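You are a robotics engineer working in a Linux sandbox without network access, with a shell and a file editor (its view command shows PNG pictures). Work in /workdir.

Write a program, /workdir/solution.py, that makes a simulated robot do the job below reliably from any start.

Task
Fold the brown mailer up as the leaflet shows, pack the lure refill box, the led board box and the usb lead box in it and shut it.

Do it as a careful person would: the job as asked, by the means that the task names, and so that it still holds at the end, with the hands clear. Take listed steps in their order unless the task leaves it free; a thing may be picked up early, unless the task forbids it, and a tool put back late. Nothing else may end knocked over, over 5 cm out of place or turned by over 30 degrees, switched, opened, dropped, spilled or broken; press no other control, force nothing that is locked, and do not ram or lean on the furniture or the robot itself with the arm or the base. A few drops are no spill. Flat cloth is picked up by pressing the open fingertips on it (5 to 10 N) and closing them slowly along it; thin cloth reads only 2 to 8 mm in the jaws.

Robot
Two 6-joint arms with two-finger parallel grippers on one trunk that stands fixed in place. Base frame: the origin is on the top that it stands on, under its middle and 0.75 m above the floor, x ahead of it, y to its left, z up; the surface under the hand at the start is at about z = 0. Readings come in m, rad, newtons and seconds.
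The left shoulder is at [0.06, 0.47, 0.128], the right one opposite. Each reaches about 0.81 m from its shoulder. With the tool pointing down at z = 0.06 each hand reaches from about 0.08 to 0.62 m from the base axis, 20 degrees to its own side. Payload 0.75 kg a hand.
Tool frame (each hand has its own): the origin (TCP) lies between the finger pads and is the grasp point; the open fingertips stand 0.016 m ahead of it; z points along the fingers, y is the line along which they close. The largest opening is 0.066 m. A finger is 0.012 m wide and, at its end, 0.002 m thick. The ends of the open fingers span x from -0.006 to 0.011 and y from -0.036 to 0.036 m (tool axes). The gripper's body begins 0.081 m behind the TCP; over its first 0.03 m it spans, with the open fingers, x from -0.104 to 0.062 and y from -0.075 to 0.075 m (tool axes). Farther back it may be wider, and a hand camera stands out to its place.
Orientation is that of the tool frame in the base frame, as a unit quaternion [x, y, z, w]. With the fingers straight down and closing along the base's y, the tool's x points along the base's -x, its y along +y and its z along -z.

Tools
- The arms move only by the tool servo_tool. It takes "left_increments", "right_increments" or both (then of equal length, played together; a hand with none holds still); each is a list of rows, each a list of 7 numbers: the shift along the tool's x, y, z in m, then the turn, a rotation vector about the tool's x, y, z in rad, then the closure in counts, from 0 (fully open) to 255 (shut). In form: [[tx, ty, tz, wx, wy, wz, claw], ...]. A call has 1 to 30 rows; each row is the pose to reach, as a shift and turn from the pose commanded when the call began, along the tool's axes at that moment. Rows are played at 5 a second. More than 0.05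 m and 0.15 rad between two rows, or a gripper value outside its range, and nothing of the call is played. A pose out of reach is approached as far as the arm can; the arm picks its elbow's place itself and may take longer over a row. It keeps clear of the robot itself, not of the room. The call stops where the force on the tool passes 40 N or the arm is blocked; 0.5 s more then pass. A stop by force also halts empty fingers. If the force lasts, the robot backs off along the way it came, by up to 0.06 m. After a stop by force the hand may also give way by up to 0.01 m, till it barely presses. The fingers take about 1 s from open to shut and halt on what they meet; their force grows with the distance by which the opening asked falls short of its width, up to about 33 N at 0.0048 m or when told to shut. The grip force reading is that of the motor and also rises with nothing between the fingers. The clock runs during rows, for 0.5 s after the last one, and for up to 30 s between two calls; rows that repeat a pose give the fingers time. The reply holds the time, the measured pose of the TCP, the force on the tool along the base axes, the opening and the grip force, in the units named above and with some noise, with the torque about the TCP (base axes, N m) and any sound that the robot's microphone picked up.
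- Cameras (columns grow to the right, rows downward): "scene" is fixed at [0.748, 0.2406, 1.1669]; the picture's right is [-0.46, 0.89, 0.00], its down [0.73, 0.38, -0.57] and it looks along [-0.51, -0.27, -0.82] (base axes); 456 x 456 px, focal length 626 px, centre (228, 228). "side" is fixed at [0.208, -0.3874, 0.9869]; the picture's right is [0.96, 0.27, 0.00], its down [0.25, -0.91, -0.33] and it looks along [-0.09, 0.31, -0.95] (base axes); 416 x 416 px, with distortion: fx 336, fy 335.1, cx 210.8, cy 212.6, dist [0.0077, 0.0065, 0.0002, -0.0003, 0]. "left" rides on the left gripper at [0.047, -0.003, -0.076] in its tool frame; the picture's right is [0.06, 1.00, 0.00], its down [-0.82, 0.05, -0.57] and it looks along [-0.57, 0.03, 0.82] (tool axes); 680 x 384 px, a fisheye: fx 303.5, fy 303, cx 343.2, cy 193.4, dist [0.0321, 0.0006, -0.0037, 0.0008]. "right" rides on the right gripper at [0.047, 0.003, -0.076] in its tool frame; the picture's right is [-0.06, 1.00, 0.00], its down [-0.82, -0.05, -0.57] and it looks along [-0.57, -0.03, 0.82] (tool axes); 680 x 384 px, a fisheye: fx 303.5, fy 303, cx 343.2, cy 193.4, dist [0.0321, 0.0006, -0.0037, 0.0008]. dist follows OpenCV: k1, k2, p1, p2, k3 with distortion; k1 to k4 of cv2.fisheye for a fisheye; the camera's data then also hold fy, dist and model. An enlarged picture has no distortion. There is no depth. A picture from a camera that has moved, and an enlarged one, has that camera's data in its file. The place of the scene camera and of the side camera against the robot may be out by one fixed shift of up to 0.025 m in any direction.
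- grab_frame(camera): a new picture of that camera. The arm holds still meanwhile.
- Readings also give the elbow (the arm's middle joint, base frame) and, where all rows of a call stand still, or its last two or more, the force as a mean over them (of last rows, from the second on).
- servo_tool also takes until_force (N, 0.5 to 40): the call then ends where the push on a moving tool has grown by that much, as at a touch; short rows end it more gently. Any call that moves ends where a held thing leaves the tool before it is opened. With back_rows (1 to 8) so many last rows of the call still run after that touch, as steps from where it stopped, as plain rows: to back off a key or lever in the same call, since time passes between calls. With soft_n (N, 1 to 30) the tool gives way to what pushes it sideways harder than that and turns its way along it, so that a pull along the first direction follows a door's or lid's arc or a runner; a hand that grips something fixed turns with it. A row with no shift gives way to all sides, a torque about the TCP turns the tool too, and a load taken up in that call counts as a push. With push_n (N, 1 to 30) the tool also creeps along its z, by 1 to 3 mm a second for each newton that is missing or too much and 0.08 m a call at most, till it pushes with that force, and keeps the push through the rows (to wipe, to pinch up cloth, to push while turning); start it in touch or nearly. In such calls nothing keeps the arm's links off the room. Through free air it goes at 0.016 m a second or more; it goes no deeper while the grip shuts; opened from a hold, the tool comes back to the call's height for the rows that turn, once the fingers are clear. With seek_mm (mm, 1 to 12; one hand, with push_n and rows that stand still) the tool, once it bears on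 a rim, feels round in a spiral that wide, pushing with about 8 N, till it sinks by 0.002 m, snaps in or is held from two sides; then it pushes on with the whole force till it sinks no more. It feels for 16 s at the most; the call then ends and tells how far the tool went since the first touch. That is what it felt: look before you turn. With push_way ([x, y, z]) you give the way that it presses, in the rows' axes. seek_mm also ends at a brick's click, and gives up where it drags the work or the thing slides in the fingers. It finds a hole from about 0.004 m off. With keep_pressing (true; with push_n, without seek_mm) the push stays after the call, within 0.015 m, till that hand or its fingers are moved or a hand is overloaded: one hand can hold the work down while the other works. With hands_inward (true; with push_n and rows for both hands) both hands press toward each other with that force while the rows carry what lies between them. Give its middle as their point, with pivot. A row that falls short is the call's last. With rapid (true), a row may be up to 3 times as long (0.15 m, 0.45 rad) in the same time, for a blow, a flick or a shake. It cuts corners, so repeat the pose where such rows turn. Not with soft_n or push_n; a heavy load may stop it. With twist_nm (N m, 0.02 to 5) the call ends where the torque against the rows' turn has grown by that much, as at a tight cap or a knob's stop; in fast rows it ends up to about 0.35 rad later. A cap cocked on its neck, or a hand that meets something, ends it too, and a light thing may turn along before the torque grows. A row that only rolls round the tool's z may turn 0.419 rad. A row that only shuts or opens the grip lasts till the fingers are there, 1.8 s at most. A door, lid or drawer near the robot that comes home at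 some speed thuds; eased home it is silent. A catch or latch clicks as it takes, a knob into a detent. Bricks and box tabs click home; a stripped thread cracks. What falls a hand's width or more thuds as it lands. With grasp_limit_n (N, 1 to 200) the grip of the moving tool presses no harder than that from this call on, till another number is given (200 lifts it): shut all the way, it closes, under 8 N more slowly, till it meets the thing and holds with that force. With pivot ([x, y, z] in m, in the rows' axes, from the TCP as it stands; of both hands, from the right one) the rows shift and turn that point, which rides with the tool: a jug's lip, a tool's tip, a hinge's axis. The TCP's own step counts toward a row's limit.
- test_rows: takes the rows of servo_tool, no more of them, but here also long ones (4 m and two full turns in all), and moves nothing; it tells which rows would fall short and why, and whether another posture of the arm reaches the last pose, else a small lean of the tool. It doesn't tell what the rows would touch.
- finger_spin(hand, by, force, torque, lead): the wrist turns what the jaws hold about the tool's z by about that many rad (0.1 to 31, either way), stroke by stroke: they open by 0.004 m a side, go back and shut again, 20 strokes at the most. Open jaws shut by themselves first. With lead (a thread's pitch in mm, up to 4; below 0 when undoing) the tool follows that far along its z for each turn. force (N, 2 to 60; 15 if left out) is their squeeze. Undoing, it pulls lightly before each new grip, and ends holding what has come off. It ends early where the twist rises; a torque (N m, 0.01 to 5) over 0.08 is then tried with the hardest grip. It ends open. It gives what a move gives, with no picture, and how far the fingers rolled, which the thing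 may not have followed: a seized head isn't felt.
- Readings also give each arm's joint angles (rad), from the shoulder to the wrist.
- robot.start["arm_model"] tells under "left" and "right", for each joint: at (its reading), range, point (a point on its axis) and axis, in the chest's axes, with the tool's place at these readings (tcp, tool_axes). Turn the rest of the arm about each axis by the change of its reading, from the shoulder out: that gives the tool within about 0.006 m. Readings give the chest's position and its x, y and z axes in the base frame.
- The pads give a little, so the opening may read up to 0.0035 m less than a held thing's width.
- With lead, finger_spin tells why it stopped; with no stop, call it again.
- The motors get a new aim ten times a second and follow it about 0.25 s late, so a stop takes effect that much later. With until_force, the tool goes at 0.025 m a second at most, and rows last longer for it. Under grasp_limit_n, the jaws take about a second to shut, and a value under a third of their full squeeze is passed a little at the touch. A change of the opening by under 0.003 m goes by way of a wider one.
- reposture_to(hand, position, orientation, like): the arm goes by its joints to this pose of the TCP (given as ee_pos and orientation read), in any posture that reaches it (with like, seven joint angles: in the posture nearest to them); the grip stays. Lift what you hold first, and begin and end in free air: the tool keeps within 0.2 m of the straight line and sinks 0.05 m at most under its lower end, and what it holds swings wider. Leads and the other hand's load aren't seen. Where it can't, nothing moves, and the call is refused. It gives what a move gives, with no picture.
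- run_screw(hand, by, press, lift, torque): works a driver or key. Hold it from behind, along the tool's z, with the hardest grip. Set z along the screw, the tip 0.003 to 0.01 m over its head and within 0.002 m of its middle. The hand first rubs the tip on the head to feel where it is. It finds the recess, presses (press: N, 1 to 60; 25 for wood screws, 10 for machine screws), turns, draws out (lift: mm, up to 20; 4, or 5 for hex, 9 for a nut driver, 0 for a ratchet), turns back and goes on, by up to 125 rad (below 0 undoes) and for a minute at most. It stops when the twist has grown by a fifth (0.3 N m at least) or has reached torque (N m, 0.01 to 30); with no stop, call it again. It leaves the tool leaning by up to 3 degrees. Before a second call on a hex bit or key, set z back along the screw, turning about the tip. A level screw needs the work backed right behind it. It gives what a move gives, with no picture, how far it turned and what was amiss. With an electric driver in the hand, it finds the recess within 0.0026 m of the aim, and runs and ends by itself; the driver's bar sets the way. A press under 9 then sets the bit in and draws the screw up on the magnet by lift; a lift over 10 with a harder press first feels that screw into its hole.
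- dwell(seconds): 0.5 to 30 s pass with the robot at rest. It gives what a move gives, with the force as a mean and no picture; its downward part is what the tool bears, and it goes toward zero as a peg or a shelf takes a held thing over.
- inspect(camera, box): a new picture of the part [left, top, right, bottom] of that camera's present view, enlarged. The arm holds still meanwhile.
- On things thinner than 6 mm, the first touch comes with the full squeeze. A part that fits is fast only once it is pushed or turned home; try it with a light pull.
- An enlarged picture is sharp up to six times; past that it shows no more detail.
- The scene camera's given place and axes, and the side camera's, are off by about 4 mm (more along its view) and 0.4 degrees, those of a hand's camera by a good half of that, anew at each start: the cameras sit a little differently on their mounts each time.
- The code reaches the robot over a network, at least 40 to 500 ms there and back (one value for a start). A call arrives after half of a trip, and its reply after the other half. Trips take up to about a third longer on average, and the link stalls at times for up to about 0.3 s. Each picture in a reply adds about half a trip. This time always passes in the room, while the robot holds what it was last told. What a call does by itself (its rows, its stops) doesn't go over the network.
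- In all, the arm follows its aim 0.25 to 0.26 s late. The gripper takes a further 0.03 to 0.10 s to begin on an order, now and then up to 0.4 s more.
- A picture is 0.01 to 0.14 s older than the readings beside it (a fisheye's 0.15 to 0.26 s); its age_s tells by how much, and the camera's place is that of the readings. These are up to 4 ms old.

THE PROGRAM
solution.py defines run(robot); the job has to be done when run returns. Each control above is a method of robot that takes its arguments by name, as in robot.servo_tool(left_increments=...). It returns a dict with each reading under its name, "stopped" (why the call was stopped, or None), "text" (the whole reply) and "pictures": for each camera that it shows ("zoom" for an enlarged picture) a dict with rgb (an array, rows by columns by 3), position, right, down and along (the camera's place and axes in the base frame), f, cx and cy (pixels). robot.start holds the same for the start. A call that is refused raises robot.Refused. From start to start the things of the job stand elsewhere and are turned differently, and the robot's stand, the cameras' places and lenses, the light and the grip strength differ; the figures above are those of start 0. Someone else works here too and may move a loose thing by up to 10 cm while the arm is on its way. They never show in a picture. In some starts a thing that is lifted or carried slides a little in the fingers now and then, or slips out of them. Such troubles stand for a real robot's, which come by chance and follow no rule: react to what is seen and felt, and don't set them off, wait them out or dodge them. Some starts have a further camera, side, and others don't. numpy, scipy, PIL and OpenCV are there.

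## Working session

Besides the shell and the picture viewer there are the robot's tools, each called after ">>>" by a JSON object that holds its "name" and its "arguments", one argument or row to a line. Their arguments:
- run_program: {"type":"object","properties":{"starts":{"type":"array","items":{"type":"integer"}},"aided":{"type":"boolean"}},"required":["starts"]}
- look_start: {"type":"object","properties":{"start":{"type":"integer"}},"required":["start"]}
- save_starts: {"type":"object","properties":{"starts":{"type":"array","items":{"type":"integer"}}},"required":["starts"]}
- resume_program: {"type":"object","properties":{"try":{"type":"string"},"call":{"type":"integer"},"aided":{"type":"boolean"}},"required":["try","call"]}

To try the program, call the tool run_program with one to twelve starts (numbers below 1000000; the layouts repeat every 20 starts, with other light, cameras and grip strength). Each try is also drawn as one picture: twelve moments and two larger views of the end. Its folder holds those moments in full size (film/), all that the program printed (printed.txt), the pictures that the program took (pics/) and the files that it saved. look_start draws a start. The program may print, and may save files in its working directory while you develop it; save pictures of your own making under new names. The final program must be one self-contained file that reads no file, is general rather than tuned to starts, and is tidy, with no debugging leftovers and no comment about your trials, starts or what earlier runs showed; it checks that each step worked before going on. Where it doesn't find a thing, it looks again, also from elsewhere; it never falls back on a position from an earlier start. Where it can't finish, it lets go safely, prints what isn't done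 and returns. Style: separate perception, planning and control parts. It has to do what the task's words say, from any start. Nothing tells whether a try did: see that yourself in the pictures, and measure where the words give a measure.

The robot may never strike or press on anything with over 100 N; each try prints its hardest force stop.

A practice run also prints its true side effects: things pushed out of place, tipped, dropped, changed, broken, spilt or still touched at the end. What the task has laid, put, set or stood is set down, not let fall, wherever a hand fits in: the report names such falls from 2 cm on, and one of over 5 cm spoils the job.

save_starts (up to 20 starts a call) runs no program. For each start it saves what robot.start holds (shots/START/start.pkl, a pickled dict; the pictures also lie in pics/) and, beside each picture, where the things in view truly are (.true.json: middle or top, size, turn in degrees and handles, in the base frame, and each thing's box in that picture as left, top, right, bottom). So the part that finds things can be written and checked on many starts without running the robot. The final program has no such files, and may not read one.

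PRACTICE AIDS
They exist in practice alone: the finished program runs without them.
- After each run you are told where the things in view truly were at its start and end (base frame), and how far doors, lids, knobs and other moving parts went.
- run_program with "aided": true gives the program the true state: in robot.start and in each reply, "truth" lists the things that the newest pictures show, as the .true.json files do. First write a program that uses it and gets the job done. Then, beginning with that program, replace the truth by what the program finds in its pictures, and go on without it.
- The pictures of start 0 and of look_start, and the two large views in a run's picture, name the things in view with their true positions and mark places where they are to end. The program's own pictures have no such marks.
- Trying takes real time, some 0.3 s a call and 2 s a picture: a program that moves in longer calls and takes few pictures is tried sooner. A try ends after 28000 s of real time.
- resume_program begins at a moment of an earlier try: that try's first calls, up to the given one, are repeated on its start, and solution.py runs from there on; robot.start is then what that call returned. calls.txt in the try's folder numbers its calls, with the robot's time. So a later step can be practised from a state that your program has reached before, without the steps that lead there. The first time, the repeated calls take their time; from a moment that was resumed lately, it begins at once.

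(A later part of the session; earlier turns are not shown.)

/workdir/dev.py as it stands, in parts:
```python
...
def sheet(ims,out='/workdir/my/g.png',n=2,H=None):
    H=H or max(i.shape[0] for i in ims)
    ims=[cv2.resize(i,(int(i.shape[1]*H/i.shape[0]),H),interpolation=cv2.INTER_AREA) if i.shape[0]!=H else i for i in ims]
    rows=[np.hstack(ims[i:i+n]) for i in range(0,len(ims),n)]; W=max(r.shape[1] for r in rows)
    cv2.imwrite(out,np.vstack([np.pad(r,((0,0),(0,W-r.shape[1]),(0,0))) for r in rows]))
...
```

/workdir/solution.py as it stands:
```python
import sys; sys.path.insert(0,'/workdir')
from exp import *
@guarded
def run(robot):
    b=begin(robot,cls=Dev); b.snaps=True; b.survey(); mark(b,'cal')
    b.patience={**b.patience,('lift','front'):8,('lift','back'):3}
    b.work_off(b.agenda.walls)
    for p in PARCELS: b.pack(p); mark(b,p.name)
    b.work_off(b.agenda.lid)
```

```bash
cd /workdir; ./lg 039 8 | cut -c1-230 | head -150
```

```text
== cal call 2 t=4 cpu=1 |  | [206, -16, 2] -109 t0
 plan ('lift', 'front') 0.12 R:alo=62,asi=0,fli=1 1s
  [5] glance sh1.00 mv [-1.6  0.4  0. ]
[8] grip r tip [-58.6 -87.6   2.1] err [ 5.  -4.2 -1. ] F [-9. -5. 13.] op 60.2
[9] fold r tip [-59.8 -66.3  20.9] err [ 3.6  4.9 -8.6] F [13. -3. 19.] op 49.3
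    snap 10 | FW=10 | [214, -20, 2] -109 t0
  [13] glance sh0.98 mv [-3.  11.  -0.5] FW~1
== FW=9 call 13 t=33 cpu=2 | FW=10 | [219, -18, 2] -109 t0
 plan ('lift', 'front') 0.01 R:alo=30,asi=0,fli=1 0s
  [15] glance sh1.00 mv [-0.3  1.5 -0.1]
[18] grip r tip [-28.1 -87.3   1.9] err [ 3.6  0.8 -1.1] F [-9. -5. 14.] op 57.9
[19] fold r tip [-28.5 -74.5  27. ] err [ 3.1  2.1 -0. ] F [15. -4. 24.] op 55.5
    snap 20 | FW=62 | [221, -18, 2] -109 t0
  [23] glance sh0.97 mv [-1.4  3.2  0.6] FW~1
== FW=29 call 23 t=49 cpu=3 | FW=30 | [223, -18, 2] -109 t0
 plan ('lift', 'front') 0.03 R:alo=30,asi=0,fli=1 0s
  [25] glance sh1.00 mv [0.3 1.9 0.2]
[28] grip r tip [-28.6 -77.1   1.8] err [ 3.   4.1 -1.2] F [-5. -2.  8.] op 42.5
[29] fold r tip [-27.1 -67.2  17.8] err [ 4.3  3.9 -6.7] F [11. -4. 21.] op 38.2
    snap 30 | FW=96 | [225, -20, 2] -108 t0
  [33] glance sh0.85 mv [-1.4  2.9 -0. ] FW~1
== FW=49 call 33 t=67 cpu=3 | FW=50 | [228, -19, 2] -109 t0
 plan ('lift', 'front') 0.03 R:alo=30,asi=0,fli=1 0s
  [35] glance sh0.78 mv [1.  1.6 0.2]
[38] grip r tip [-28.7 -64.9   1.9] err [ 2.9  7.8 -1.1] F [-11.  -1.  10.] op 23.2
[39] fold r tip [-27.2 -56.1   3.4] err [ 4.2 -0.2 -1.5] F [13. -6. 24.] op 2.0
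    snap 40 | FW=126 | [228, -20, 2] -108 t0
  [43] glance sh0.96 mv [-0.8  4.1 -0.7] FW~1
== FW=67 call 43 t=87 cpu=4 | FW=68 | [233, -19, 2] -109 t0
 plan ('overfold', 'front') 0.0 R:alo=-45,asi=0,fli=1 0s
  [45] glance sh0.81 mv [ 0.6 -0.2 -0.1]
[48] fold r tip [ 46.5 -33.4   9. ] err [ 3.  -1.3  0.3] F [ 5. -7. 21.] op 21.4
    snap 49 | FW=139 LFE=-6 RFE=-6 | [232, -20, 2] -109 t0
  [53] glance sh0.94 mv [-0.2  5.   0.2] FW~1
== FW=84 call 53 t=117 cpu=5 | FW=84 | [237, -20, 2] -109 t0
 plan ('lift', 'back') 0.67 R:azi=45,lea=52,rol=315,fol=0 L:alo=-60,asi=0,fli=-1 0s
  [57] glance sh0.84 mv [ 2.1 -1.5 -0. ]
[59] grip l tip [ 60.9 -59.6  44.6] err [-0.8  1.5  0.4] F [-3. -1.  0.] op 2.3
[60] rock l tip [ 49.8 -58.6  98.7] err [-1.2  2.6 -7.4] F [ 6.  3. -0.] op 2.3
[62] down l tip [ 60.5 -65.9  44. ] err [-1.1 -4.6 -0.2] F [-10.  -7.   2.] op 2.4
[64] fold r tip [ 92.4  51.  138.7] err [1.2 4.1 3.3] F [-3.  5. -1.] op 0.0
    snap 65 | BW=78 FW=84 L=9 RLW=8 | [246, 21, 2] -115 t0
  [71] NO sh0.59 mv [-33.7  -1.1  -6.2] FW~90 BW~1
  [76] seen sh0.87 mv [-45.1  -7.8  -6. ] BW~0
== FW=84 BW=39 call 76 t=187 cpu=8 | BW=39? FW=84? | [246, 22, 2] -115 t0
 plan ('overfold', 'back') 0.79 R:azi=60,lea=68,rol=135,fol=0 L:x=-158,y=0,azi=150,lea=36,rol=45 2s
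  [80] glance sh0.94 mv [-0.2  2.3 -0.1]
[83] grip l tip [-160.1   -1.6    3.1] err [-0.5 -1.1 -2.5] F [ 2. -2. 25.] op 0.0
[86] fold r tip [60.7 -5.2 56.7] err [0.1 6.2 3. ] F [ 4.  6. 10.] op 0.0
    snap 87 | BW=141 FW=84? LBE=-9 L=10 RBE=-9 | [245, 23, 2] -115 t0
  [93] glance sh0.91 mv [-0.8 -0.7  0.1] BAD LBE=0/-6 RBE=0/-6 BW~0
== FW=83 BW=85 call 93 t=236 cpu=11 | BW=84 FW=84? LBE=-6 RBE=-6 | [245, 24, 2] -115 t0
 plan ('fold', ('back ear', -1)) 0.44 L:azi=165,lea=58,rol=270,fol=0.25 R:x=120,y=-25,azi=0,lea=0,rol=270 0s
  [97] NO sh0.55 mv [-1.7  1.3  0.5] BAD LBE=0/-6 RBE=0/-6 LBE~90
  [101] glance sh0.80 mv [-0.3 -0.9 -0.2] BAD LBE=0/-6 RBE=0/-6
[104] grip r tip [123.1 -26.6   1.8] err [ 3.   0.  -1.2] F [-5. -4. 24.] op 0.0
[106] fold l tip [-72.   23.4  39.7] err [-4.7 -1.  -3.9] F [-1.  4. -2.] op 0.0
    snap 107 | BW=87 FW=83 LBE=124 RBE=-6 | [244, 25, 2] -114 t0
  [112] glance sh0.88 mv [ 1.5 -0.9  1. ] BAD RBE=0/-6 LBE~2
== FW=83 BW=82 LBE=66 call 112 t=270 cpu=13 | BW=87? FW=83? LBE=66 RBE=-6 | [243, 23, 2] -114 t0
 plan ('fold', ('front ear', -1)) 0.32 L:azi=180,lea=12,rol=180,fol=0 R:x=120,y=-25,azi=0,lea=0,rol=315 0s
  [116] glance sh0.76 mv [-4.  -1.4 -0.1] BAD RBE=0/-6
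[119] grip r tip [124.  -25.    1.8] err [ 2.7  1.2 -1.2] F [-5. -4. 22.] op 0.0
[121] fold l tip [-74.1 -23.6  29.8] err [-2.4 -0.7 -0.2] F [-4. -3.  1.] op 0.0
    snap 122 | BW=82 FW=82 LBE=66 LFE=129 RBE=-5 | [243, 23, 2] -114 t0
  [127] glance sh0.95 mv [0.8 0.9 0.1] BAD RBE=0/-5 LFE~6
== FW=80 BW=82 LFE=70 LBE=66 call 127 t=298 cpu=14 | BW=82? FW=82? LBE=66 LFE=69 RBE=-5 | [243, 23, 2] -114 t0
 slide R:alo=-40,asi=0,fli=1 [ 242.4   19.9 -114.4] -> [202.4 -20.1 -54.4] 7
  [130] glance sh0.78 mv [ 1.3  0.4 -0.4] BAD RBE=0/-5
[132] grip r tip [ 39.8 -62.2  42.4] err [ 1.3  1.5 -1.5] F [5. 1. 0.] op 1.8
  [136] glance sh0.77 mv [2.  1.  0.8] BAD RBE=0/-5 FW~1
 plan ('fold', ('back ear', 1)) 0.43 R:azi=15,lea=58,rol=90,fol=0.25 L:x=-60,y=-25,azi=0,lea=0,rol=315 4s
  [140] NO sh0.66 mv [ 1.1 -0.7 -0.3] BAD RBE=0/-5
  [144] glance sh0.80 mv [ 1.2 -1.1 -0.2] BAD RBE=0/-5
[147] grip l tip [-61.3 -25.8   2.5] err [-2.4  0.4 -0.5] F [ 0.  0. 28.] op 0.0
[149] fold r tip [70.4 27.6 46.3] err [3.2 0.5 0.5] F [ 1.  5. -2.] op 0.0
    snap 150 | BW=86 FW=79 LBE=66 LFE=69 RBE=124 | [206, -15, 2] -54 t0
  [155] glance sh0.82 mv [-0.9  1.   0. ] RBE~2
== FW=80 BW=85 LFE=68 LBE=63 RBE=66 call 155 t=357 cpu=21 | BW=84 FW=79 LBE=66 LFE=69 RBE=66 | [206, -15, 2] -54 t0
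 plan ('fold', ('front ear', 1)) 1.06 R:azi=0,lea=12,rol=180,fol=0 L:x=-120,y=25,azi=210,lea=46,rol=135 0s
  [159] glance sh0.84 mv [-4.4  0.6 -1.4] BAD LFE=68/58 LBE=63/51
[162] grip l tip [-119.4   25.2    7.5] err [-0.6  0.9 -0.5] F [ 3.  3. 31.] op 0.0
[164] fold r tip [ 71.9 -26.6  30.1] err [ 1.5 -0.9 -1.7] F [ 3. -4.  1.] op 0.0
    snap 165 | BW=82 FW=80 LBE=56 LFE=58 RBE=66 RFE=134 | [204, -10, 2] -55 t0
  [170] glance sh0.85 mv [ 1.4 -0.3  0.2] BAD LFE=68/58 LBE=62/56 RFE=82/71 RFE~6
== FW=76 BW=83 LFE=68 LBE=62 RFE=82 RBE=67 call 170 t=386 cpu=24 | BW=82? FW=80? LBE=56 LFE=58 RBE=66 RFE=71 | [204, -10, 2] -55 t0
 slide R:alo=-40,asi=30,fli=-1 [202.9 -18.9 -54.9] -> [282.9  41.1 105.1] 17
  [174] glance sh0.81 mv [-5.  -3.   0.2] BAD LFE=68/58 LBE=62/56 RFE=82/71
[176] grip r tip [ 43.7 -67.5  44.4] err [ 2.1 -0.5  0.2] F [ 2. -1. -0.] op 2.6
  [181] glance sh0.81 mv [-8.1 -1.4  0.3] BAD FW=80/75 LFE=69/58 RFE=82/71 FW~1
 plan ('roll', ('inner', -1)) 0.79 R:alo=-12,asi=0,fli=-1 L:alo=-45,asi=-24,fli=1 4s
  [185] NO sh0.60 mv [ 5.6  1.8 -0.1] BAD FW=80/75 LFE=65/58 RFE=82/71
  [189] glance sh0.87 mv [ 5.3  5.7 -0.1] BAD RFE=85/71
[191] grip l tip [ 44.9 -63.2  45. ] err [1.4 1.1 0.5] F [4. 3. 0.] op 2.1
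[192] rock l tip [ 50.6 -64.7  71.1] err [ 1.  -0.3 -3. ] F [-4. -2. -1.] op 2.1
[194] down l tip [ 46.7 -57.4  45.8] err [ 3.2 -1.   0.6] F [-5. -4.  8.] op 2.1
[195] fold r tip [-81.9 -14.3  46.3] err [-3.8 -0.6 -2.6] F [-4.  4.  1.] op 40.9
    snap 196 | BW=80 FW=90 LBE=86 LFE=86 LIW=8 LOW=4 LWT=138 RBE=66 RFE=71 | [280, 46, 2] 106 t0
[199] finish r tip [-89.  -16.4  30.5] err [ 0.8 -2.5  8. ] F [ 6. -5.  7.] op 13.9
    snap 200 | BW=80 FW=85 LBE=85 LFE=85 LIW=4 LOW=-7 LWT=152 RBE=66 RFE=71 | [283, 55, 5] 104 t2
  [204] NO sh0.82 mv [15.6 -5.1 -0.9] BAD LWT=40/88 LIW=50/2 LWT~31 LIW~28
  [208] seen sh0.86 mv [16.1 -2.2 -1. ] LIW~5
== FW=86 BW=80 LFE=68 LBE=66 LWT=67 LIW=25 RFE=71 RBE=65 call 208 t=472 cpu=33 | BW=79? FW=83? LBE=66? LFE=69? LWT=88? RBE=66? RFE=71? | [281, 60, 2] 104 t0
 plan ('roll', ('inner', -1)) 0.79 R:alo=0,asi=0,fli=-1 L:alo=-45,asi=-24,fli=1 0s
  [212] glance sh0.72 mv [ 0.6 -1.3  0. ] BAD LWT=68/88 LIW=25/2
[214] grip l tip [ 46.2 -57.5  41.7] err [ 2.6  1.8 -3.3] F [3. 2. 0.] op 2.1
[216] down l tip [ 47.5 -54.6  41.7] err [ 3.9  1.8 -3.5] F [-5. -3.  6.] op 2.1
[217] fold r tip [-81.7  -3.5  46.4] err [-3.7 -1.8 -2.4] F [-5.  4.  1.] op 40.6
    snap 218 | BW=79 FW=90 LBE=85 LFE=84 LIW=5 LOW=3 LWT=142 RBE=66 RFE=71 | [276, 62, 2] 104 t0
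[221] finish r tip [-88.2  -6.5  33.4] err [ 1.5 -4.4 10.9] F [ 5. -5.  8.] op 11.6
    snap 222 | BW=79 FW=86 LBE=83 LFE=83 LIW=5 LOW=-10 LWT=152 RBE=66 RFE=71 | [278, 73, 6] 103 t2
  [226] glance sh0.86 mv [14.7 -2.5 -1.5] BAD LBE=70/66 LWT=85/90 LIW=10/2 LIW~9
== FW=86 BW=79 LFE=68 LBE=70 LOW=-3 LWT=85 LIW=10 RFE=69 RBE=65 call 226 t=512 cpu=35 | BW=78 FW=83 LBE=66 LFE=69 LWT=90 RBE=66? RFE=71 | [277, 76, 2] 103 t0
dev.Trouble: dev: stuck
```

```bash
cd /workdir; ls runs | tail -40 | tr '\n' ' '; for r in 031 034; do for d in runs/${r}_start*; do echo "--- $d"; grep -n -A12 "plan ('roll" $d/out.txt | cut -c1-200 | head -50; done; done
```

```text
019_start8 020_start8 021_start8 022_start8 023_start8 024_start8 025_start8 026_start8 027_start8 028_start8 029_start8 030_start8 031_start4 031_start8 032_start4 032_start8 033_start4 033_start8 034_start4 034_start8 035_start0 035_start1 035_start11 035_start12 035_start15 035_start2 035_start3 035_start4 035_start5 035_start6 035_start8 035_start9 036_start4 036_start8 037_start4 037_start8 038_start4 038_start8 039_start4 039_start8 --- runs/031_start4
--- runs/031_start8
162: plan ('roll', ('inner', -1)) 0.49 L:alo=-12,asi=-10,fli=1 R:x=56,y=-8,azi=0,lea=0,rol=315 0s
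163-  [363] glance sh0.85 mv [-1.2 -0.9 -0.4]
164-[367] fold l tip [-73.2  -4.9  58.5] err [0.  5.2 4.5] F [-2. -3.  3.] op 48.9
165-    snap 368 | BW=70 FW=74 LBE=93 LFE=94 LIW=80 LOW=91 LWT=14 RBE=66 RFE=63 RIW=22 RLW=30 TF=29? | [238, 90, 2] -119 t0
166-[371] finish l tip [-76.3  -6.1  41.3] err [13.   3.6 18.3] F [ 6. -5. 26.] op 31.5
167-    snap 372 | BW=70 FW=74 LBE=89 LFE=90 LIW=115 LOW=90 LWT=24 RBE=66 RFE=63 RIW=22? RLW=30? TF=29 | [237, 90, 2] -119 t0
168-   TEXT 373 ['stopped in row 10 (left hand): the held thing left the tool; the commanded pose is now the measured one']
169-[373] back+open+leave STOPPED l tip [-88.6  -9.4  79.7] err [0. 0. 0.] F [ 0.  0. -0.] op 29.8
170-  [376] glance sh0.90 mv [15.4 -1.2  2. ] BAD LFE=90/81 LBE=90/80 LWT=37/12 LIW=61/82 LFE~19 LBE~31 LIW~7
171-== FW=74 BW=70 TF=31 LFE=90 LBE=90 LOW=64 LWT=37 LIW=61 RFE=65 RBE=67 RLW=30 RIW=23 call 376 t=843 cpu=86 | BW=70 FW=74 LBE=80 LFE=81 LIW=82 LOW=66 LWT=12 RBE=66 RFE=63 RIW=22? RLW=30? TF=29 | [22
172: plan ('roll', ('inner', -1)) 0.24 L:alo=-24,asi=0,fli=1 R:x=48,y=-22,azi=0,lea=0,rol=315 0s
173-  [380] NO sh0.30 mv [-0.8 -2.   0.9] BAD FW=79/74 LFE=90/78 LBE=90/71 LOW=58/49 LWT=37/10 FW~90 LFE~90 LOW~90 RIW~90
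174-  [384] glance sh0.83 mv [ 7.1 -7.5  5.9] BAD LFE=84/78 LBE=89/71 LWT=34/10 LIW=51/64
175: plan ('roll', ('inner', -1)) 0.26 L:alo=-24,asi=0,fli=1 R:x=56,y=8,azi=0,lea=0,rol=270 0s
176-  [388] glance sh0.82 mv [-0.3 -0.6  0.3] BAD LWT=34/10 LIW=32/64
177-   TEXT 392 ['stopped in row 12 (left hand): the force on the tool passed its limit at 48 N (the readings are from after the stop); the commanded pose is now the measured one']
178-[392] fold STOPPED l tip [-62.3 -16.6  85.8] err [0. 0. 0.] F [0. 0. 1.] op 38.2
179-    snap 393 | BW=68 FW=74 LBE=78 LFE=81 LIW=96 LOW=65 LWT=13 RBE=66 RFE=63 RIW=22? RLW=30? TF=29? | [219, 76, 2] -111 t0
180-  [398] glance sh0.86 mv [ 0.3  0.7 -0.3] BAD LWT=34/10 LIW=42/64 LIW~7
181-== FW=74 BW=68 TF=31 LFE=78 LBE=90 LOW=48 LWT=34 LIW=42 RFE=66 RBE=69 RLW=31 RIW=22 call 398 t=878 cpu=92 | BW=68 FW=74 LBE=78? LFE=78 LIW=64 LOW=50 LWT=10 RBE=66 RFE=63 RIW=22? RLW=30 TF=29? | [2
182: plan ('roll', ('inner', -1)) 0.26 L:alo=-24,asi=0,fli=1 R:x=56,y=8,azi=0,lea=0,rol=270 0s
183-  [402] glance sh0.86 mv [-0.5 -0.4  0.1] BAD LWT=32/10 LIW=41/64
184-   TEXT 406 ['stopped in row 12 (left hand): the force on the tool passed its limit at 51 N (the readings are from after the stop); the commanded pose is now the measured one']
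185-[406] fold STOPPED l tip [-64.5 -17.   88.9] err [0. 0. 0.] F [ 1.  1. -0.] op 45.4
186-    snap 407 | BW=67 FW=75 LBE=76 LFE=79 LIW=96 LOW=61 LWT=14 RBE=66 RFE=63 RIW=22? RLW=30? TF=29? | [219, 77, 2] -111 t0
187-  [412] glance sh0.85 mv [-0.3  0.6 -0.2] BAD LWT=33/10 LIW=43/64 LIW~7
188-== FW=74 BW=67 TF=31 LFE=79 LBE=91 LOW=48 LWT=33 LIW=43 RFE=66 RBE=69 RLW=31 RIW=22 call 412 t=900 cpu=94 | BW=67 FW=75 LBE=76? LFE=78 LIW=64 LOW=50 LWT=10 RBE=66 RFE=63 RIW=22? RLW=30 TF=29? | [2
189: plan ('roll', ('inner', -1)) 0.12 L:alo=-12,asi=0,fli=1 R:x=56,y=-8,azi=0,lea=0,rol=270 0s
190-  [416] glance sh0.81 mv [-0.3 -0.8  0. ] BAD LBE=91/69 LWT=33/10 LIW=43/64
191-   TEXT 420 ['stopped in row 11 (left hand): the force on the tool passed its limit at 46 N (the readings are from after the stop); the commanded pose is now the measured one']
192-[420] fold STOPPED l tip [-66.1  -5.5  84.7] err [0. 0. 0.] F [0. 1. 2.] op 38.7
193-    snap 421 | BW=66 FW=75 LBE=89 LFE=81 LIW=97 LOW=66 LWT=13 RBE=66 RFE=63 RIW=22? RLW=30? TF=29? | [220, 78, 2] -112 t0
194-  [426] glance sh0.87 mv [ 0.8  0.8 -0.2] BAD LBE=88/69 LWT=33/10 LIW=44/64 RBE=70/66 LIW~7
195-== FW=74 BW=66 TF=30 LFE=79 LBE=88 LOW=48 LWT=33 LIW=44 RFE=66 RBE=70 RLW=31 RIW=22 call 426 t=921 cpu=96 | BW=66 FW=75 LBE=69 LFE=78 LIW=64 LOW=51 LWT=10 RBE=66 RFE=63 RIW=22? RLW=30? TF=29? | [2
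196: plan ('roll', ('inner', -1)) 0.12 L:alo=-12,asi=0,fli=1 R:x=56,y=8,azi=0,lea=0,rol=315 0s
197-  [430] glance sh0.75 mv [-0.4 -0.1  0.2] BAD LWT=32/10 LIW=44/64 RBE=71/66
198-   TEXT 434 ['stopped in row 11 (left hand): the force on the tool passed its limit at 43 N (the readings are from after the stop); the commanded pose is now the measured one']
199-[434] fold STOPPED l tip [-66.4  -5.8  87. ] err [0. 0. 0.] F [-1.  1. -0.] op 43.8
200-    snap 435 | BW=65 FW=75 LBE=76 LFE=80 LIW=96 LOW=63 LWT=14 RBE=66 RFE=63 RIW=22? RLW=30? TF=29? | [220, 77, 2] -112 t0
201-  [440] glance sh0.84 mv [-2.5 -1.1 -0.5] BAD LBE=90/68 LWT=33/10 LIW=44/64 RBE=73/66 LIW~6
202-== FW=74 BW=65 TF=30 LFE=79 LBE=90 LOW=48 LWT=33 LIW=44 RFE=65 RBE=73 RLW=30 RIW=22 call 440 t=943 cpu=98 | BW=66 FW=75 LBE=68 LFE=78 LIW=64 LOW=51? LWT=10 RBE=66 RFE=63 RIW=22? RLW=30 TF=29? | [2
203: plan ('roll', ('inner', -1)) 0.12 L:alo=-12,asi=0,fli=1 R:x=56,y=-8,azi=0,lea=0,rol=270 0s
204-  [444] glance sh0.78 mv [ 0.6 -0.7  0. ] BAD LBE=90/68 LWT=33/10 LIW=43/64 RBE=73/66
205-   TEXT 448 ['stopped in row 11 (left hand): the force on the tool passed its limit at 45 N (the readings are from after the stop); the commanded pose is now the measured one']
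206-[448] fold STOPPED l tip [-67.4  -5.2  85.8] err [0. 0. 0.] F [1. 1. 0.] op 39.2
207-    snap 449 | BW=64 FW=75 LBE=77 LFE=81 LIW=95 LOW=65 LWT=14 RBE=66 RFE=63 RIW=22? RLW=30? TF=29? | [220, 80, 2] -112 t0
208-  [454] glance sh0.88 mv [ 0.   1.1 -0.2] BAD LBE=89/68 LWT=32/10 LIW=44/64 RBE=71/66 LIW~7
209-== FW=74 BW=64 TF=30 LFE=78 LBE=89 LOW=49 LWT=32 LIW=44 RFE=66 RBE=71 RLW=30 RIW=21 call 454 t=966 cpu=100 | BW=65 FW=75 LBE=68 LFE=78 LIW=64 LOW=51 LWT=10 RBE=66 RFE=63 RIW=22? RLW=30? TF=29? | [
210: plan ('roll', ('inner', -1)) 0.12 L:alo=-12,asi=0,fli=1 R:x=56,y=-8,azi=0,lea=0,rol=315 0s
211-  [458] glance sh0.74 mv [-0.5 -0.3  0.3] BAD LBE=89/68 LWT=32/10 LIW=44/64
--- runs/034_start4
--- runs/034_start8
184: plan ('roll', ('inner', -1)) 0.32 L:alo=-12,asi=-10,fli=1 R:x=56,y=-22,azi=0,lea=0,rol=315 5s
185-  [347] glance sh0.79 mv [-0.7 -2.5 -0.4] BAD LWT=25/1 LIW=5/31 RWT=32/-0
186-[350] grip r tip [ 58.9 -21.9   1.8] err [ 1.7  1.2 -1.2] F [-7. -3. 23.] op 0.0
187-[352] fold l tip [-80.5  -9.3  54.5] err [-2.1  0.9  0.8] F [-1. -3.  3.] op 39.9
188-    snap 353 | BW=71 FW=71 LBE=89 LFE=89 LIW=97 LOW=90 LWT=12 RBE=66 RFE=71 RIW=35 TF=24? | [311, -8, 2] -121 t0
189-[356] finish l tip [-82.   -4.8  52.2] err [ 7.4  4.7 29.3] F [ 3. -3. 18.] op 24.3
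190-    snap 357 | BW=70 FW=72 LBE=90 LFE=90 LIW=121 LOW=90 LWT=12 RBE=66 RFE=71 RIW=35? TF=24 | [314, -8, 2] -122 t0
191-  [361] NO sh0.26 mv [-15.4   0.5  -1.6] BAD LOW=66/90 LWT=64/22 LIW=59/114 FW~90 L~90 TF~90 LFE~29 LBE~90 LLW~90 LOW~90 LWT~90 LIW~90 RLW~90
192-  [380] seen sh0.06 mv [-118.6  -71.9  -17.1] BAD TF=28/24 LFE=89/73 LBE=88/71 LOW=98/51 LWT=99/9 LIW=92/67 RWT=32/1 RIW=0/35 FW~90 BW~90 L~90 TF~90 LFE~90 LBE~90 LLW~90 LOW~90 LWT~90 LIW~90 RFE~9
193-.py", line 75, in run
194-    try: f(robot)
195-         ~^^^^^^^
196-  File "solution.py", line 5, in run
```

```bash
cd /workdir; ls runs/039_start8 | tr '\n' ' '; cat t5.py | head -70; cat dev.py | head -60
```

```text
calls.txt f10.png f107.png f122.png f150.png f165.png f196.png f20.png f200.png f218.png f222.png f30.png f40.png f49.png f65.png f87.png film film.png o101.pkl o112.pkl o116.pkl o127.pkl o13.pkl o130.pkl o136.pkl o140.pkl o144.pkl o15.pkl o155.pkl o159.pkl o170.pkl o174.pkl o181.pkl o185.pkl o189.pkl o204.pkl o208.pkl o212.pkl o226.pkl o23.pkl o25.pkl o33.pkl o35.pkl o43.pkl o45.pkl o5.pkl o53.pkl o57.pkl o71.pkl o76.pkl o80.pkl o93.pkl o97.pkl out.txt pics printed.txt solution.py st from mock import *
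def why(st,n=6):
  C=Counter()
  for i in range(0,len(st.ways),1+len(st.ways)//150):
    for k,(T,ph) in enumerate(zip(st.tools[i],st.phases)):
        pts,pan=ph.shape.cloud; g=hand_distances(T,ph.opening,pts)
        if ph.touching: g[:4,st.touches[pan]]=np.inf
        lo=hand_lows(T[None],ph.opening)[0]
        if lo[4:].min()<8 or lo.min()<-2.5: C[f'{k}{ph.leg} table']+=1
        for x in {f"{k}{ph.leg} {'ffffPPcm'[j]} {NAMES[pan[g[j].argmin()]]}" for j in range(8) if g[j].min()<st.MARGINS[j]}: C[x]+=1
  print('  why',C.most_common(n))
def sounds(st,n=12):
  I=[i for i in np.argsort(st.costs) if st.sound(i)]; print('  sound',len(I),'of',len(st.ways),st.ways.dtype.names,[tuple(float(v) for v in st.ways[i]) for i in I[:n]])
def diag(b,st):
  P=b.mailer.place; print('  room',st.room_left(b.room,P[None]),end='')
  for side,c in b.chains.items():
    W=[w for w in st.playable(st.strokes,c,P) if st.strokes.sound(w.index)]; Wf=[w for w in W if b.room.arm_gap(c,w.joints,w.strokes.openings,True).min()>10]
    print('  ',side,'work',len(W),len(Wf),[(float(round(w.cost,2)),notes(w)) for w in Wf[:1]],end=' ')
    if st.holds is not None:
      o=b.chains[OTHER[side]]; H=[h for h in st.playable(st.holds,o,P) if st.hold_clears(h.index)]; print('holds',len(H),end=' ')
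      if Wf and H:
        body=Body(c,Wf[0].joints[:st.held],st.strokes.openings[:st.held]); g=[body.gaps(Body(o,h.joints[st.holds.holding],st.holds.openings[st.holds.holding])) for h in H]; i=np.argmax([x.min() for x in g]); print('best',notes(H[i]),g[i].round(0),end='')
  print()
def topview(b,size=420):
    im=np.full((size,size,3),255,np.uint8); k=size/1300
    def px(p): p=np.atleast_2d(p); return np.column_stack([(650-p[:,1])*k,(850-p[:,0])*k]).astype(np.int32)
    cv2.polylines(im,[px(b.room.table.outline)],True,(200,200,200),1)
    for n,T in b.mailer.frames().items(): cv2.polylines(im,[px(apply(T,np.column_stack([PANELS[n].outline,0*PANELS[n].outline[:,0]])))],True,(0,0,255) if n=='front' else (30,90,150),1)
    c=vec((-1,-1,0),(-1,1,0),(1,1,0),(1,-1,0))/2
    cv2.polylines(im,[px(apply(b.room.board,c*BOARD_SIZE)),px(apply(b.room.leaflet,c*LEAFLET_SIZE))],True,(0,120,0),1)
    for p,r in((SHOULDERS['left'],PLATE_RADIUS),(SHOULDERS['right'],PLATE_RADIUS),(SHOULDERS['left'],BASE_RADIUS),(SHOULDERS['right'],BASE_RADIUS),(0*X,FOOT_RADIUS)): cv2.circle(im,tuple(px(p)[0].tolist()),int(r*k),(0,0,0),1)
    return im
def whyhold(step,n=6):
  C=Counter(); st=step.holds; pts,pan=step.swept
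  for i in range(0,len(st.ways),1+len(st.ways)//150):
    for k,(T,ph) in enumerate(zip(st.tools[i],st.phases)):
        pts,pan=step.swept if k>=st.holding[0] else ph.shape.cloud; g=hand_distances(T,ph.opening,pts)
        if ph.touching: g[:4,st.touches[pan]]=np.inf
        lo=hand_lows(T[None],ph.opening)[0]
        if lo[4:].min()<8 or lo.min()<-2.5: C[f'{k}{ph.leg} table']+=1
        for x in {f"{k}{ph.leg} {'ffffPPcm'[j]} {NAMES[pan[g[j].argmin()]]}" for j in range(8) if g[j].min()<st.MARGINS[j]}: C[x]+=1
  print('  whyhold',C.most_common(n))
def state(run,n): return pickle.load(open(glob.glob(f'runs/{run}*/st/{n}.pkl')[0],'rb'))[0]
import glob,os,pickle,json,sys
for _f in sorted(glob.glob('/workdir/src/*.py')): exec(compile(open(_f).read(),_f,'exec'))
np.set_printoptions(precision=2,suppress=True,linewidth=200)
def sheet(ims,out='/workdir/my/g.png',n=2,H=None):
    H=H or max(i.shape[0] for i in ims)
    ims=[cv2.resize(i,(int(i.shape[1]*H/i.shape[0]),H),interpolation=cv2.INTER_AREA) if i.shape[0]!=H else i for i in ims]
    rows=[np.hstack(ims[i:i+n]) for i in range(0,len(ims),n)]; W=max(r.shape[1] for r in rows)
    cv2.imwrite(out,np.vstack([np.pad(r,((0,0),(0,W-r.shape[1]),(0,0))) for r in rows]))
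def overlay(v,m,k=1,text=''):
    im=cv2.resize(v.rgb[:,:,::-1].astype(np.uint8),None,fx=k,fy=k,interpolation=cv2.INTER_CUBIC)
    us=cv2.resize(v.usable,None,fx=k,fy=k,interpolation=cv2.INTER_NEAREST)==0; im[us,0]=np.minimum(im[us,0],195)+60
    for u in outline_in(v,m.frames())[2]: cv2.circle(im,tuple((((u+.5)*k-.5)*8).astype(int)),9,(0,0,255),-1,cv2.LINE_AA,3)
    cv2.putText(im,text,(4,16),0,0.5,(0,255,255),1)
    return im
def truth_of(s):
    D={}
    for c in('scene','side','left','right'):
        T=json.load(open(f'/workdir/shots/{s}/pics/000_{c}.true.json'))
        for t in (T if isinstance(T,list) else T['things']): D[t['name']]=t
    return D
def tpose(t): return planar(1000*t['centre'][0],1000*t['centre'][1],rad(t['yaw']))
def xyt(T): return vec(T[0,3],T[1,3],np.degrees(heading(T))).round(1)
def wire(im,v,T,pts,col,k=1):
    P=apply(T,pts); P=np.concatenate([np.linspace(a,b,8) for a,b in zip(P,np.roll(P,-1,0))])
    cv2.polylines(im,[(((v.project(P)+.5)*k-.5)*8).clip(-2e4,2e4).astype(np.int32)],True,col,1,cv2.LINE_AA,3)
```

```bash
cd /workdir; python3 - <<'E'
from dev import *
ims=[cv2.imread(f) for f in ['runs/039_start8/f165.png','runs/039_start8/f196.png','runs/039_start8/f200.png','runs/039_start8/f218.png','runs/034_start8/f353.png','runs/034_start8/f357.png']]
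sheet(ims,n=3,H=456)
E
grep -n "^==" runs/034_start8/out.txt | tail -3 | cut -c1-250; grep -n "^==" runs/031_start8/out.txt | sed -n '14,20p' | cut -c1-250
```

```text
164:== FW=77 BW=84 TF=24 LFE=67 LBE=60 LWT=25 LIW=5 RBE=66 RWT=32 call 301 t=745 cpu=77 | BW=83 FW=76 LBE=61 LFE=66 LIW=31? RBE=66 RIW=35 TF=24? | [230, -7, 2] -61 t0
172:== FW=77 BW=75 TF=24 LFE=65 LBE=74 LWT=25 LIW=5 RBE=66 RWT=32 call 319 t=793 cpu=83 | BW=75 FW=76 LBE=68 LFE=66 LIW=31 RBE=66 RIW=35? TF=24? | [230, -8, 2] -61 t0
179:== FW=76 BW=75 TF=23 LFE=65 LBE=68 LWT=27 LIW=6 RFE=70 RBE=63 RWT=31 call 334 t=822 cpu=86 | BW=75? FW=79? LBE=68 LFE=66 LIW=31 RBE=66 RFE=71 RIW=35 TF=24? | [230, -6, 2] -61 t0
100:== FW=85 TF=42 LFE=-6 LIW=21 RFE=-6 RIW=21 call 207 t=453 cpu=50 | FW=85 LFE=-6 LIW=20 RFE=-6 RIW=22? TF=43? | [269, 188, 2] -123 t0
109:== FW=85 BW=45 TF=30 LFE=-5 LIW=20 RFE=-5 RIW=23 call 233 t=522 cpu=55 | BW=44 FW=84 LFE=-6? LIW=20? RFE=-6 RIW=22 TF=29 | [201, 138, 2] -42 t0
115:== FW=83 BW=84 TF=29 LFE=-5 LIW=21 RFE=-6 RIW=22 call 248 t=564 cpu=57 | BW=83 FW=84? LFE=-6? LIW=20? RFE=-6 RIW=22 TF=29 | [197, 132, 2] -41 t0
126:== FW=84 BW=80 TF=29 LFE=-5 LIW=21 RFE=-5 RBE=67 RIW=23 call 270 t=614 cpu=64 | BW=79? FW=84? LFE=-6 LIW=20 RBE=55 RFE=-6 RIW=22 RLW=30 TF=29? | [198, 137, 2] -39 t0
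132:== FW=81 BW=79 TF=29 LFE=-5 LIW=22 RFE=67 RBE=57 RLW=20 RIW=23 call 285 t=645 cpu=66 | BW=79? FW=81? LFE=-7 LIW=20 RBE=55 RFE=69 RIW=22 RLW=30 TF=29? | [197, 138, 2] -40 t0
138:== FW=80 BW=79 TF=25 LFE=-6 LIW=21 RFE=64 RBE=63 RLW=9 RIW=23 call 299 t=674 cpu=69 | BW=72 FW=80 LFE=-7 LIW=20? RBE=66 RFE=64 RIW=22 RLW=30 TF=29? | [197, 139, 2] -40 t0
147:== FW=80 BW=74 TF=31 LFE=-6 LBE=65 LIW=22 RFE=65 RBE=65 RLW=9 RIW=23 call 322 t=728 cpu=75 | BW=74 FW=80 LBE=66 LFE=-7? LIW=20 RBE=66 RFE=64 RIW=22? RLW=30? TF=29? | [238, 95, 2] -119 t0
```

View /workdir/my/g.png

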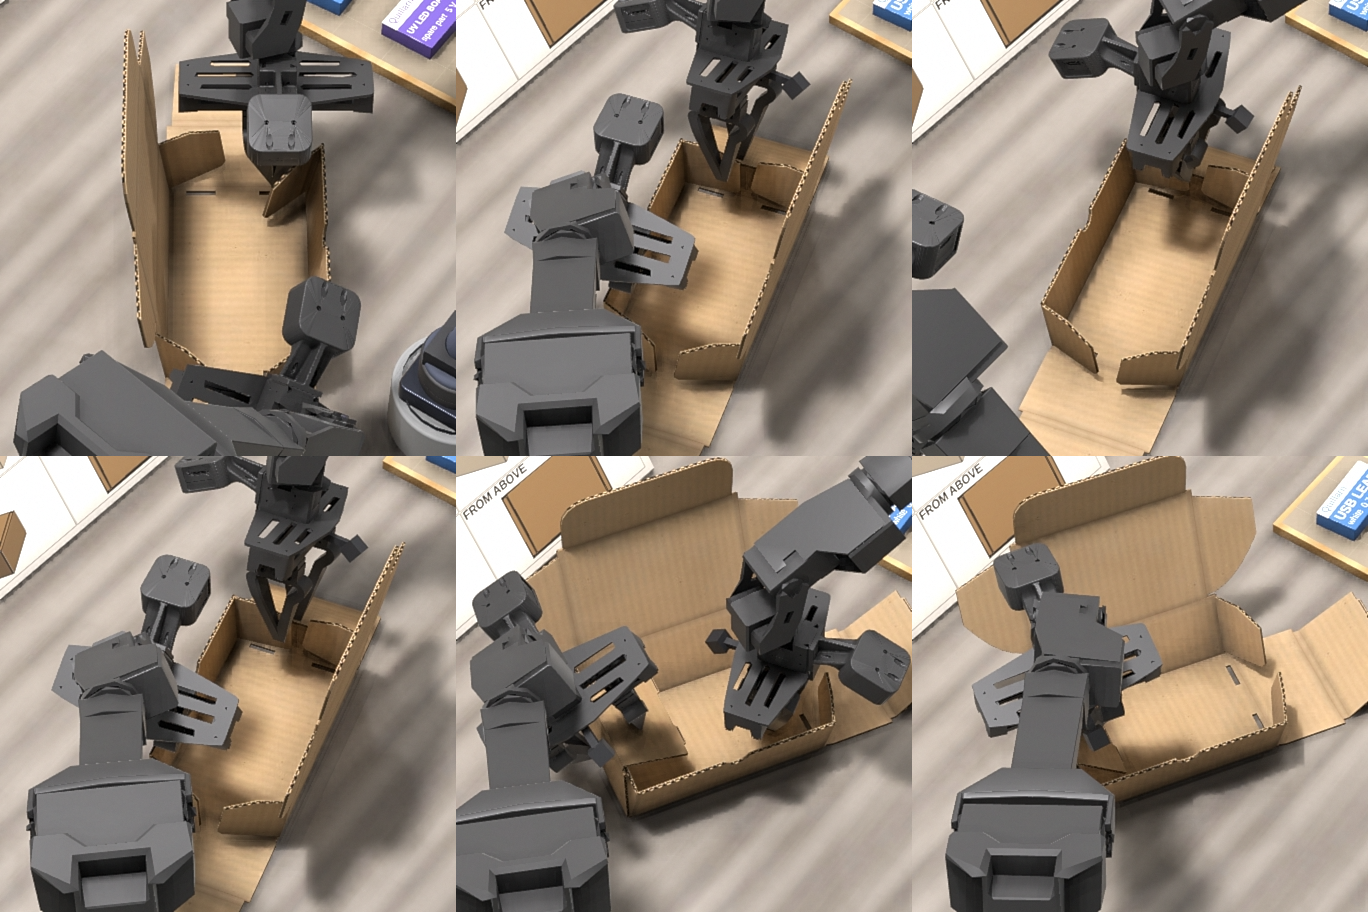

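```bash
cd /workdir; cat runs/038_start4/solution.py; cut -c1-200 runs/038_start4/out.txt | head -70; ./lg 039 4 | cut -c1-200 | head -40
```

```text
import sys; sys.path.insert(0,'/workdir')
from exp import *
def probe(b,name,along,flip,G,drag,press,aside=0,lean0=2.,side='right'):
    shape=b.shape; panel=PANELS[name]; P=-press*Z; L=panel.length; seat=L-OPEN if L>60 else -4; op=L-seat
    ways=combinations(along=[along],aside=[aside],flip=[flip]); st=Strokes([name],ways,np.zeros(1))
    R=leaning(panel.outward,lean0,ways.aside,ways.flip); anvil=on_card(panel,ways,seat-3)
    feel_for_edge(st,shape,panel.outward,R,anvil,op,P)
    def add(leg,a,d): st.add(leg,shape,turn(panel.axis*rad(a))@R,anvil+2.3*np.sin(rad(a))*Z,op,-ways.flip,P-d*panel.outward,12)
    add('grip',0,0); add('g',2,drag); add('r6',6,drag); add('r11',11,drag); add('r0',0,0)
    st.add('open',shape,R,anvil,OPEN,-ways.flip); st.add('open',shape,R,anvil+14*Z,OPEN,-ways.flip)
    c=Choice(0,side,st,0,b.chains[side].joints(b.mailer.place@st.tools[0]))
    if not b.hover(c): log('nohover'); return
    arm=b.arms[side]; out=[]
    def note(tag,pic=True):
        g=b.robot.last[side+'_gripper_force']; F=(b.mailer.place[:3,:3].T@arm.force).round(); t=b.robot.t
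        M=inverse(b.mailer.place)@arm.tool; A,B=apply(M,(TIP_X,-flip*arm.opening/2,TIP)),apply(M,(TIP_X,flip*arm.opening/2,TIP))
        a=''
        if pic: b.robot.grab_frame(camera='scene'); a=b.robot.truth[tname(name)]['now']; a=f'ang {a:.1f} edge {L*np.sin(rad(a)):.1f}'
        log(f'   {tag:5} t{t:.1f} op{arm.opening:.1f} g{g:.0f} A {(A-panel.hinge)@panel.outward:.1f},{A[2]:.1f} Bz {B[2]:.1f}',a,'Fz',F[2])
    log('PROBE',name,dict(G=G,drag=drag,press=press,aside=aside,lean=lean0),round(joint_room(c.joints).min(),2))
    Job.play(b,c,'hover','near',hold=1); Job.play(b,c,'set'); Job.play(b,c,'grip',hold=4,grasp_limit_n=6.5); note('grip',False)
    Job.play(b,c,'g',hold=1,grasp_limit_n=G); note('g')
    Job.play(b,c,'r6',hold=1); note('r6')
    Job.play(b,c,'r11',hold=1); note('r11')
    b.driver.note(b.robot.dwell(seconds=2)); note('dwell')
    Job.play(b,c,'r0','open',grasp_limit_n=200)
@guarded
def run(robot):
    b=begin(robot,cls=Dev); b.snaps=True; b.survey(); mark(b,'cal')
    w=lifting_front(b.shape,0).choose(b.chains,b.room,b.mailer.place).work; v=w.strokes.ways[w.index]; al,fl=float(v.along),float(v.flip)
    for G,drag,press,aside in((13,0,15,0),(20,0,22,0),(9,0,15,0),(13,4,15,0),(30,0,26,0),(16,0,20,16)):
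        probe(b,'front',al,fl,G,drag,press,aside,side=w.side)
    b.check([w.side],'front'); mark(b,'probed')
    b.patience={**b.patience,('lift','front'):8,('lift','back'):2}
    b.work_off(b.agenda.walls)
    for p in PARCELS: b.pack(p); mark(b,p.name)
    b.work_off(b.agenda.lid)
== cal call 2 t=5 cpu=1 |  | [269, -150, 2] 112 t0
  [5] glance sh0.98 mv [ 0.4 -1.2 -0.1]
PROBE front {'G': 13, 'drag': 0, 'press': 15, 'aside': 0, 'lean': 2.0} 0.46
   grip  t23.3 op65.3 g6 A -8.0,2.0 Bz -0.2  Fz 26.0
   g     t24.5 op63.4 g9 A -7.2,2.2 Bz 2.1 ang 2.1 edge 2.3 Fz 10.0
   r6    t26.1 op54.7 g0 A -6.2,2.4 Bz 5.6 ang 0.0 edge 0.0 Fz 10.0
   r11   t27.8 op53.3 g0 A -6.4,2.5 Bz 9.9 ang 0.0 edge 0.0 Fz 11.0
   dwell t31.0 op52.8 g0 A -6.3,2.6 Bz 10.0 ang 0.0 edge 0.0 Fz 10.0
  [19] glance sh0.98 mv [ 1.6  4.8 -0.3]
PROBE front {'G': 20, 'drag': 0, 'press': 22, 'aside': 0, 'lean': 2.0} 0.45
   grip  t46.2 op65.6 g7 A -8.1,2.2 Bz -0.1  Fz 35.0
   g     t47.5 op61.2 g6 A -7.4,2.1 Bz 2.0 ang 2.4 edge 2.6 Fz 21.0
   r6    t49.1 op58.2 g12 A -6.9,2.7 Bz 5.8 ang 5.2 edge 5.7 Fz 14.0
   r11   t51.2 op56.2 g0 A -11.6,2.5 Bz 10.0 ang 0.1 edge 0.1 Fz 15.0
   dwell t54.4 op53.0 g0 A -12.0,2.5 Bz 9.4 ang 0.1 edge 0.1 Fz 15.0
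  [33] glance sh0.94 mv [ 0.6  7.4 -0.4]
PROBE front {'G': 9, 'drag': 0, 'press': 15, 'aside': 0, 'lean': 2.0} 0.47
   grip  t69.7 op65.5 g7 A -8.1,2.3 Bz 0.0  Fz 25.0
   g     t71.5 op65.1 g8 A -9.1,2.4 Bz 2.1 ang 2.2 edge 2.4 Fz 9.0
   r6    t73.7 op64.7 g7 A -10.7,2.6 Bz 6.5 ang 6.1 edge 6.7 Fz 10.0
   r11   t75.3 op64.4 g7 A -11.4,2.6 Bz 11.3 ang 10.6 edge 11.6 Fz 9.0
   dwell t78.6 op64.3 g8 A -11.8,2.5 Bz 11.4 ang 10.6 edge 11.6 Fz 10.0
  [47] glance sh0.98 mv [-1.3  8.6 -0.1]
PROBE front {'G': 13, 'drag': 4, 'press': 15, 'aside': 0, 'lean': 2.0} 0.49
   grip  t93.6 op65.2 g7 A -7.6,2.2 Bz -0.4  Fz 25.0
   g     t94.9 op60.5 g10 A -13.4,2.5 Bz 0.9 ang 1.1 edge 1.2 Fz 10.0
   r6    t96.5 op59.9 g11 A -14.0,2.3 Bz 4.7 ang 4.6 edge 5.1 Fz 10.0
   r11   t98.2 op59.9 g11 A -15.8,2.8 Bz 9.9 ang 9.3 edge 10.2 Fz 10.0
   dwell t101.5 op59.9 g11 A -16.4,2.8 Bz 10.0 ang 9.2 edge 10.1 Fz 10.0
  [61] NO sh0.11 mv [0.6 0.  0.2] FW~90 RFE~90 RIW~90
  [64] glance sh0.97 mv [ 0.3 16.1  0.3]
nohover
  [66] glance sh0.99 mv [ 0.4  0.8 -0.1]
PROBE front {'G': 16, 'drag': 0, 'press': 20, 'aside': 16, 'lean': 2.0} 0.45
   grip  t120.6 op65.3 g7 A -8.7,3.7 Bz 1.5  Fz 29.0
   g     t121.9 op56.4 g10 A -5.3,4.3 Bz 4.2 ang 1.9 edge 2.1 Fz 15.0
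   r6    t123.7 op55.5 g5 A -6.0,4.5 Bz 7.8 ang 5.3 edge 5.8 Fz 13.0
   r11   t125.3 op52.7 g0 A -8.1,3.9 Bz 10.8 ang 0.0 edge 0.0 Fz 13.0
   dwell t128.4 op52.7 g0 A -8.3,3.9 Bz 10.8 ang 0.0 edge 0.0 Fz 13.0
  [80] glance sh0.96 mv [-3.1  9.6 -0.3] FW~0
== probed call 80 t=131 cpu=5 |  | [225, -169, 2] 111 t0
 plan ('lift', 'front') 0.3 R:alo=-62,asi=0,fli=-1 0s
  [82] glance sh0.96 mv [-0.1 -0.1  0. ]
[85] grip r tip [ 60.7 -66.1   1.9] err [-2.8 13.7 -2.4] F [ 3. -9. 10.] op 63.1
[86] fold r tip [ 60.6 -58.3  23.9] err [-3.1  9.9 -5.7] F [-3.  4. 24.] op 56.1
    snap 87 | FW=4 | [207, -178, 2] 110 t0
  [90] glance sh0.98 mv [-0.1 18.2 -1. ] FW~1
== FW=3 call 90 t=153 cpu=5 | FW=4 | [208, -177, 2] 110 t0
 plan ('lift', 'front') 0.33 R:alo=-62,asi=0,fli=-1 0s
  [92] glance sh0.96 mv [0.3 0.7 0. ]
[95] grip r tip [ 60.4 -67.5   1.9] err [-3.  12.2 -2.4] F [ 3. -9. 10.] op 63.1
[96] fold r tip [ 58.9 -58.9  22.3] err [-4.8  9.3 -7.2] F [-2.  3. 21.] op 51.5
    snap 97 | FW=6 | [189, -186, 7] 110 t6
  [100] glance sh0.98 mv [ 1.4 19.5 -0.5] FW~1
== FW=7 call 100 t=172 cpu=6 | FW=8 | [188, -183, 2] 110 t0
 plan ('lift', 'front') 0.37 R:alo=-62,asi=0,fli=-1 0s
  [102] glance sh1.00 mv [ 0.1  1.2 -0.3]
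[105] grip r tip [ 61.5 -86.7   2.1] err [-2.2  1.9 -0.9] F [ 5. -7.  8.] op 60.5
[106] fold r tip [ 59.7 -71.4  27.8] err [-4.   5.6  0.5] F [-4.  1. 28.] op 56.6
    snap 107 | FW=58 | [183, -185, 2] 108 t0
  [110] glance sh0.90 mv [-0.1  3.2 -0.2] FW~1
== FW=27 call 110 t=188 cpu=7 | FW=28 | [184, -184, 2] 109 t0
 plan ('lift', 'front') 0.4 R:alo=-30,asi=-16,fli=-1 0s
  [112] glance sh0.91 mv [-0.3  1.3 -0.3]
[115] grip r tip [ 31.6 -76.8   2.8] err [-0.2  5.1 -1.3] F [ 0. -3. 10.] op 39.9
   TEXT 116 ['stopped in row 1 (right hand): the held thing left the tool; the commanded pose is now the measured one']
[116] fold STOPPED r tip [ 31.2 -76.2   4. ] err [0. 0. 0.] F [-3.  3.  0.] op 41.8
    snap 117 | FW=46 | [183, -183, 2] 109 t0
  [120] glance sh0.88 mv [3.9 7.4 1.2] FW~1
== FW=28 call 120 t=201 cpu=7 | FW=28 | [176, -183, 2] 110 t0
== cal call 2 t=5 cpu=1 |  | [269, -150, 2] 112 t0
 plan ('lift', 'front') 0.36 R:alo=-62,asi=0,fli=-1 1s
  [5] glance sh0.96 mv [ 0.1 -1.3 -0.2]
[8] grip r tip [ 60.5 -80.6   2.2] err [-3.1  2.9 -0.9] F [  4. -10.  10.] op 65.4
[9] fold r tip [ 58.7 -60.5  20.5] err [-5.1 10.7 -9. ] F [-4.  3. 19.] op 45.8
    snap 10 |  | [260, -156, 2] 112 t0
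  [13] glance sh0.98 mv [-1.3  9.3 -0.4] FW~1
==  call 13 t=30 cpu=2 |  | [260, -156, 2] 112 t0
 plan ('lift', 'front') 0.35 R:alo=-62,asi=0,fli=-1 0s
  [15] glance sh0.98 mv [-0.2  0.9 -0.1]
[18] grip r tip [ 59.2 -79.3   2.2] err [-4.5  4.2 -0.9] F [ 4. -7. 11.] op 65.4
[19] fold r tip [ 58.4 -61.9  22.1] err [-5.4  9.4 -7.4] F [-3.  3. 21.] op 50.2
    snap 20 |  | [252, -162, 2] 111 t0
  [23] glance sh0.99 mv [-2.4  9.  -0.3] FW~1
==  call 23 t=54 cpu=3 |  | [252, -162, 2] 111 t0
 plan ('lift', 'front') 0.34 R:alo=-62,asi=0,fli=-1 0s
  [25] glance sh0.96 mv [-0.4  0.4 -0.1]
[28] grip r tip [ 60.4 -79.9   2.1] err [-3.2  3.5 -1. ] F [ 6. -9. 10.] op 65.2
[29] fold r tip [ 58.2 -61.6  19.7] err [-5.6  9.5 -9.7] F [-1. -2. 17.] op 46.0
    snap 30 |  | [241, -168, 2] 111 t0
  [33] glance sh0.99 mv [-0.5 12.9 -0.3] FW~1
==  call 33 t=78 cpu=4 |  | [240, -167, 2] 111 t0
 plan ('lift', 'front') 0.33 R:alo=-62,asi=0,fli=-1 0s
  [35] glance sh0.96 mv [0.1 0.6 0. ]
[38] grip r tip [ 60.6 -81.1   2.1] err [-2.9  2.3 -0.9] F [ 6. -8. 10.] op 64.6
[39] fold r tip [ 58.5 -60.9  20.7] err [-5.1 10.3 -8.7] F [-3.  3. 20.] op 46.8
    snap 40 |  | [231, -174, 2] 110 t0
  [43] glance sh0.98 mv [-2.5 10.5 -0.5] FW~1
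==  call 43 t=101 cpu=4 |  | [230, -174, 2] 110 t0
 plan ('lift', 'front') 0.31 R:alo=-62,asi=0,fli=-1 0s
  [45] glance sh0.95 mv [-1.   0.3 -0.1]
[48] grip r tip [ 60.8 -81.6   2.2] err [-2.8  1.8 -0.8] F [ 5. -9. 11.] op 64.8
[49] fold r tip [ 58.8 -61.6  20.4] err [-4.9  9.5 -9. ] F [-3.  3. 19.] op 45.9
    snap 50 |  | [223, -179, 2] 110 t0
  [53] glance sh0.98 mv [-1.   9.1 -0.6] FW~1
==  call 53 t=124 cpu=5 |  | [223, -179, 2] 110 t0
 plan ('lift', 'front') 0.35 R:alo=-62,asi=0,fli=-1 0s
  [55] glance sh0.98 mv [-0.8  0.4 -0. ]
[58] grip r tip [ 60.9 -80.6   2. ] err [-2.8  2.8 -1.1] F [ 5. -7. 10.] op 65.3
[59] fold r tip [ 58.3 -61.2  19.8] err [-5.4  9.9 -9.6] F [-2.  2. 19.] op 45.9
```

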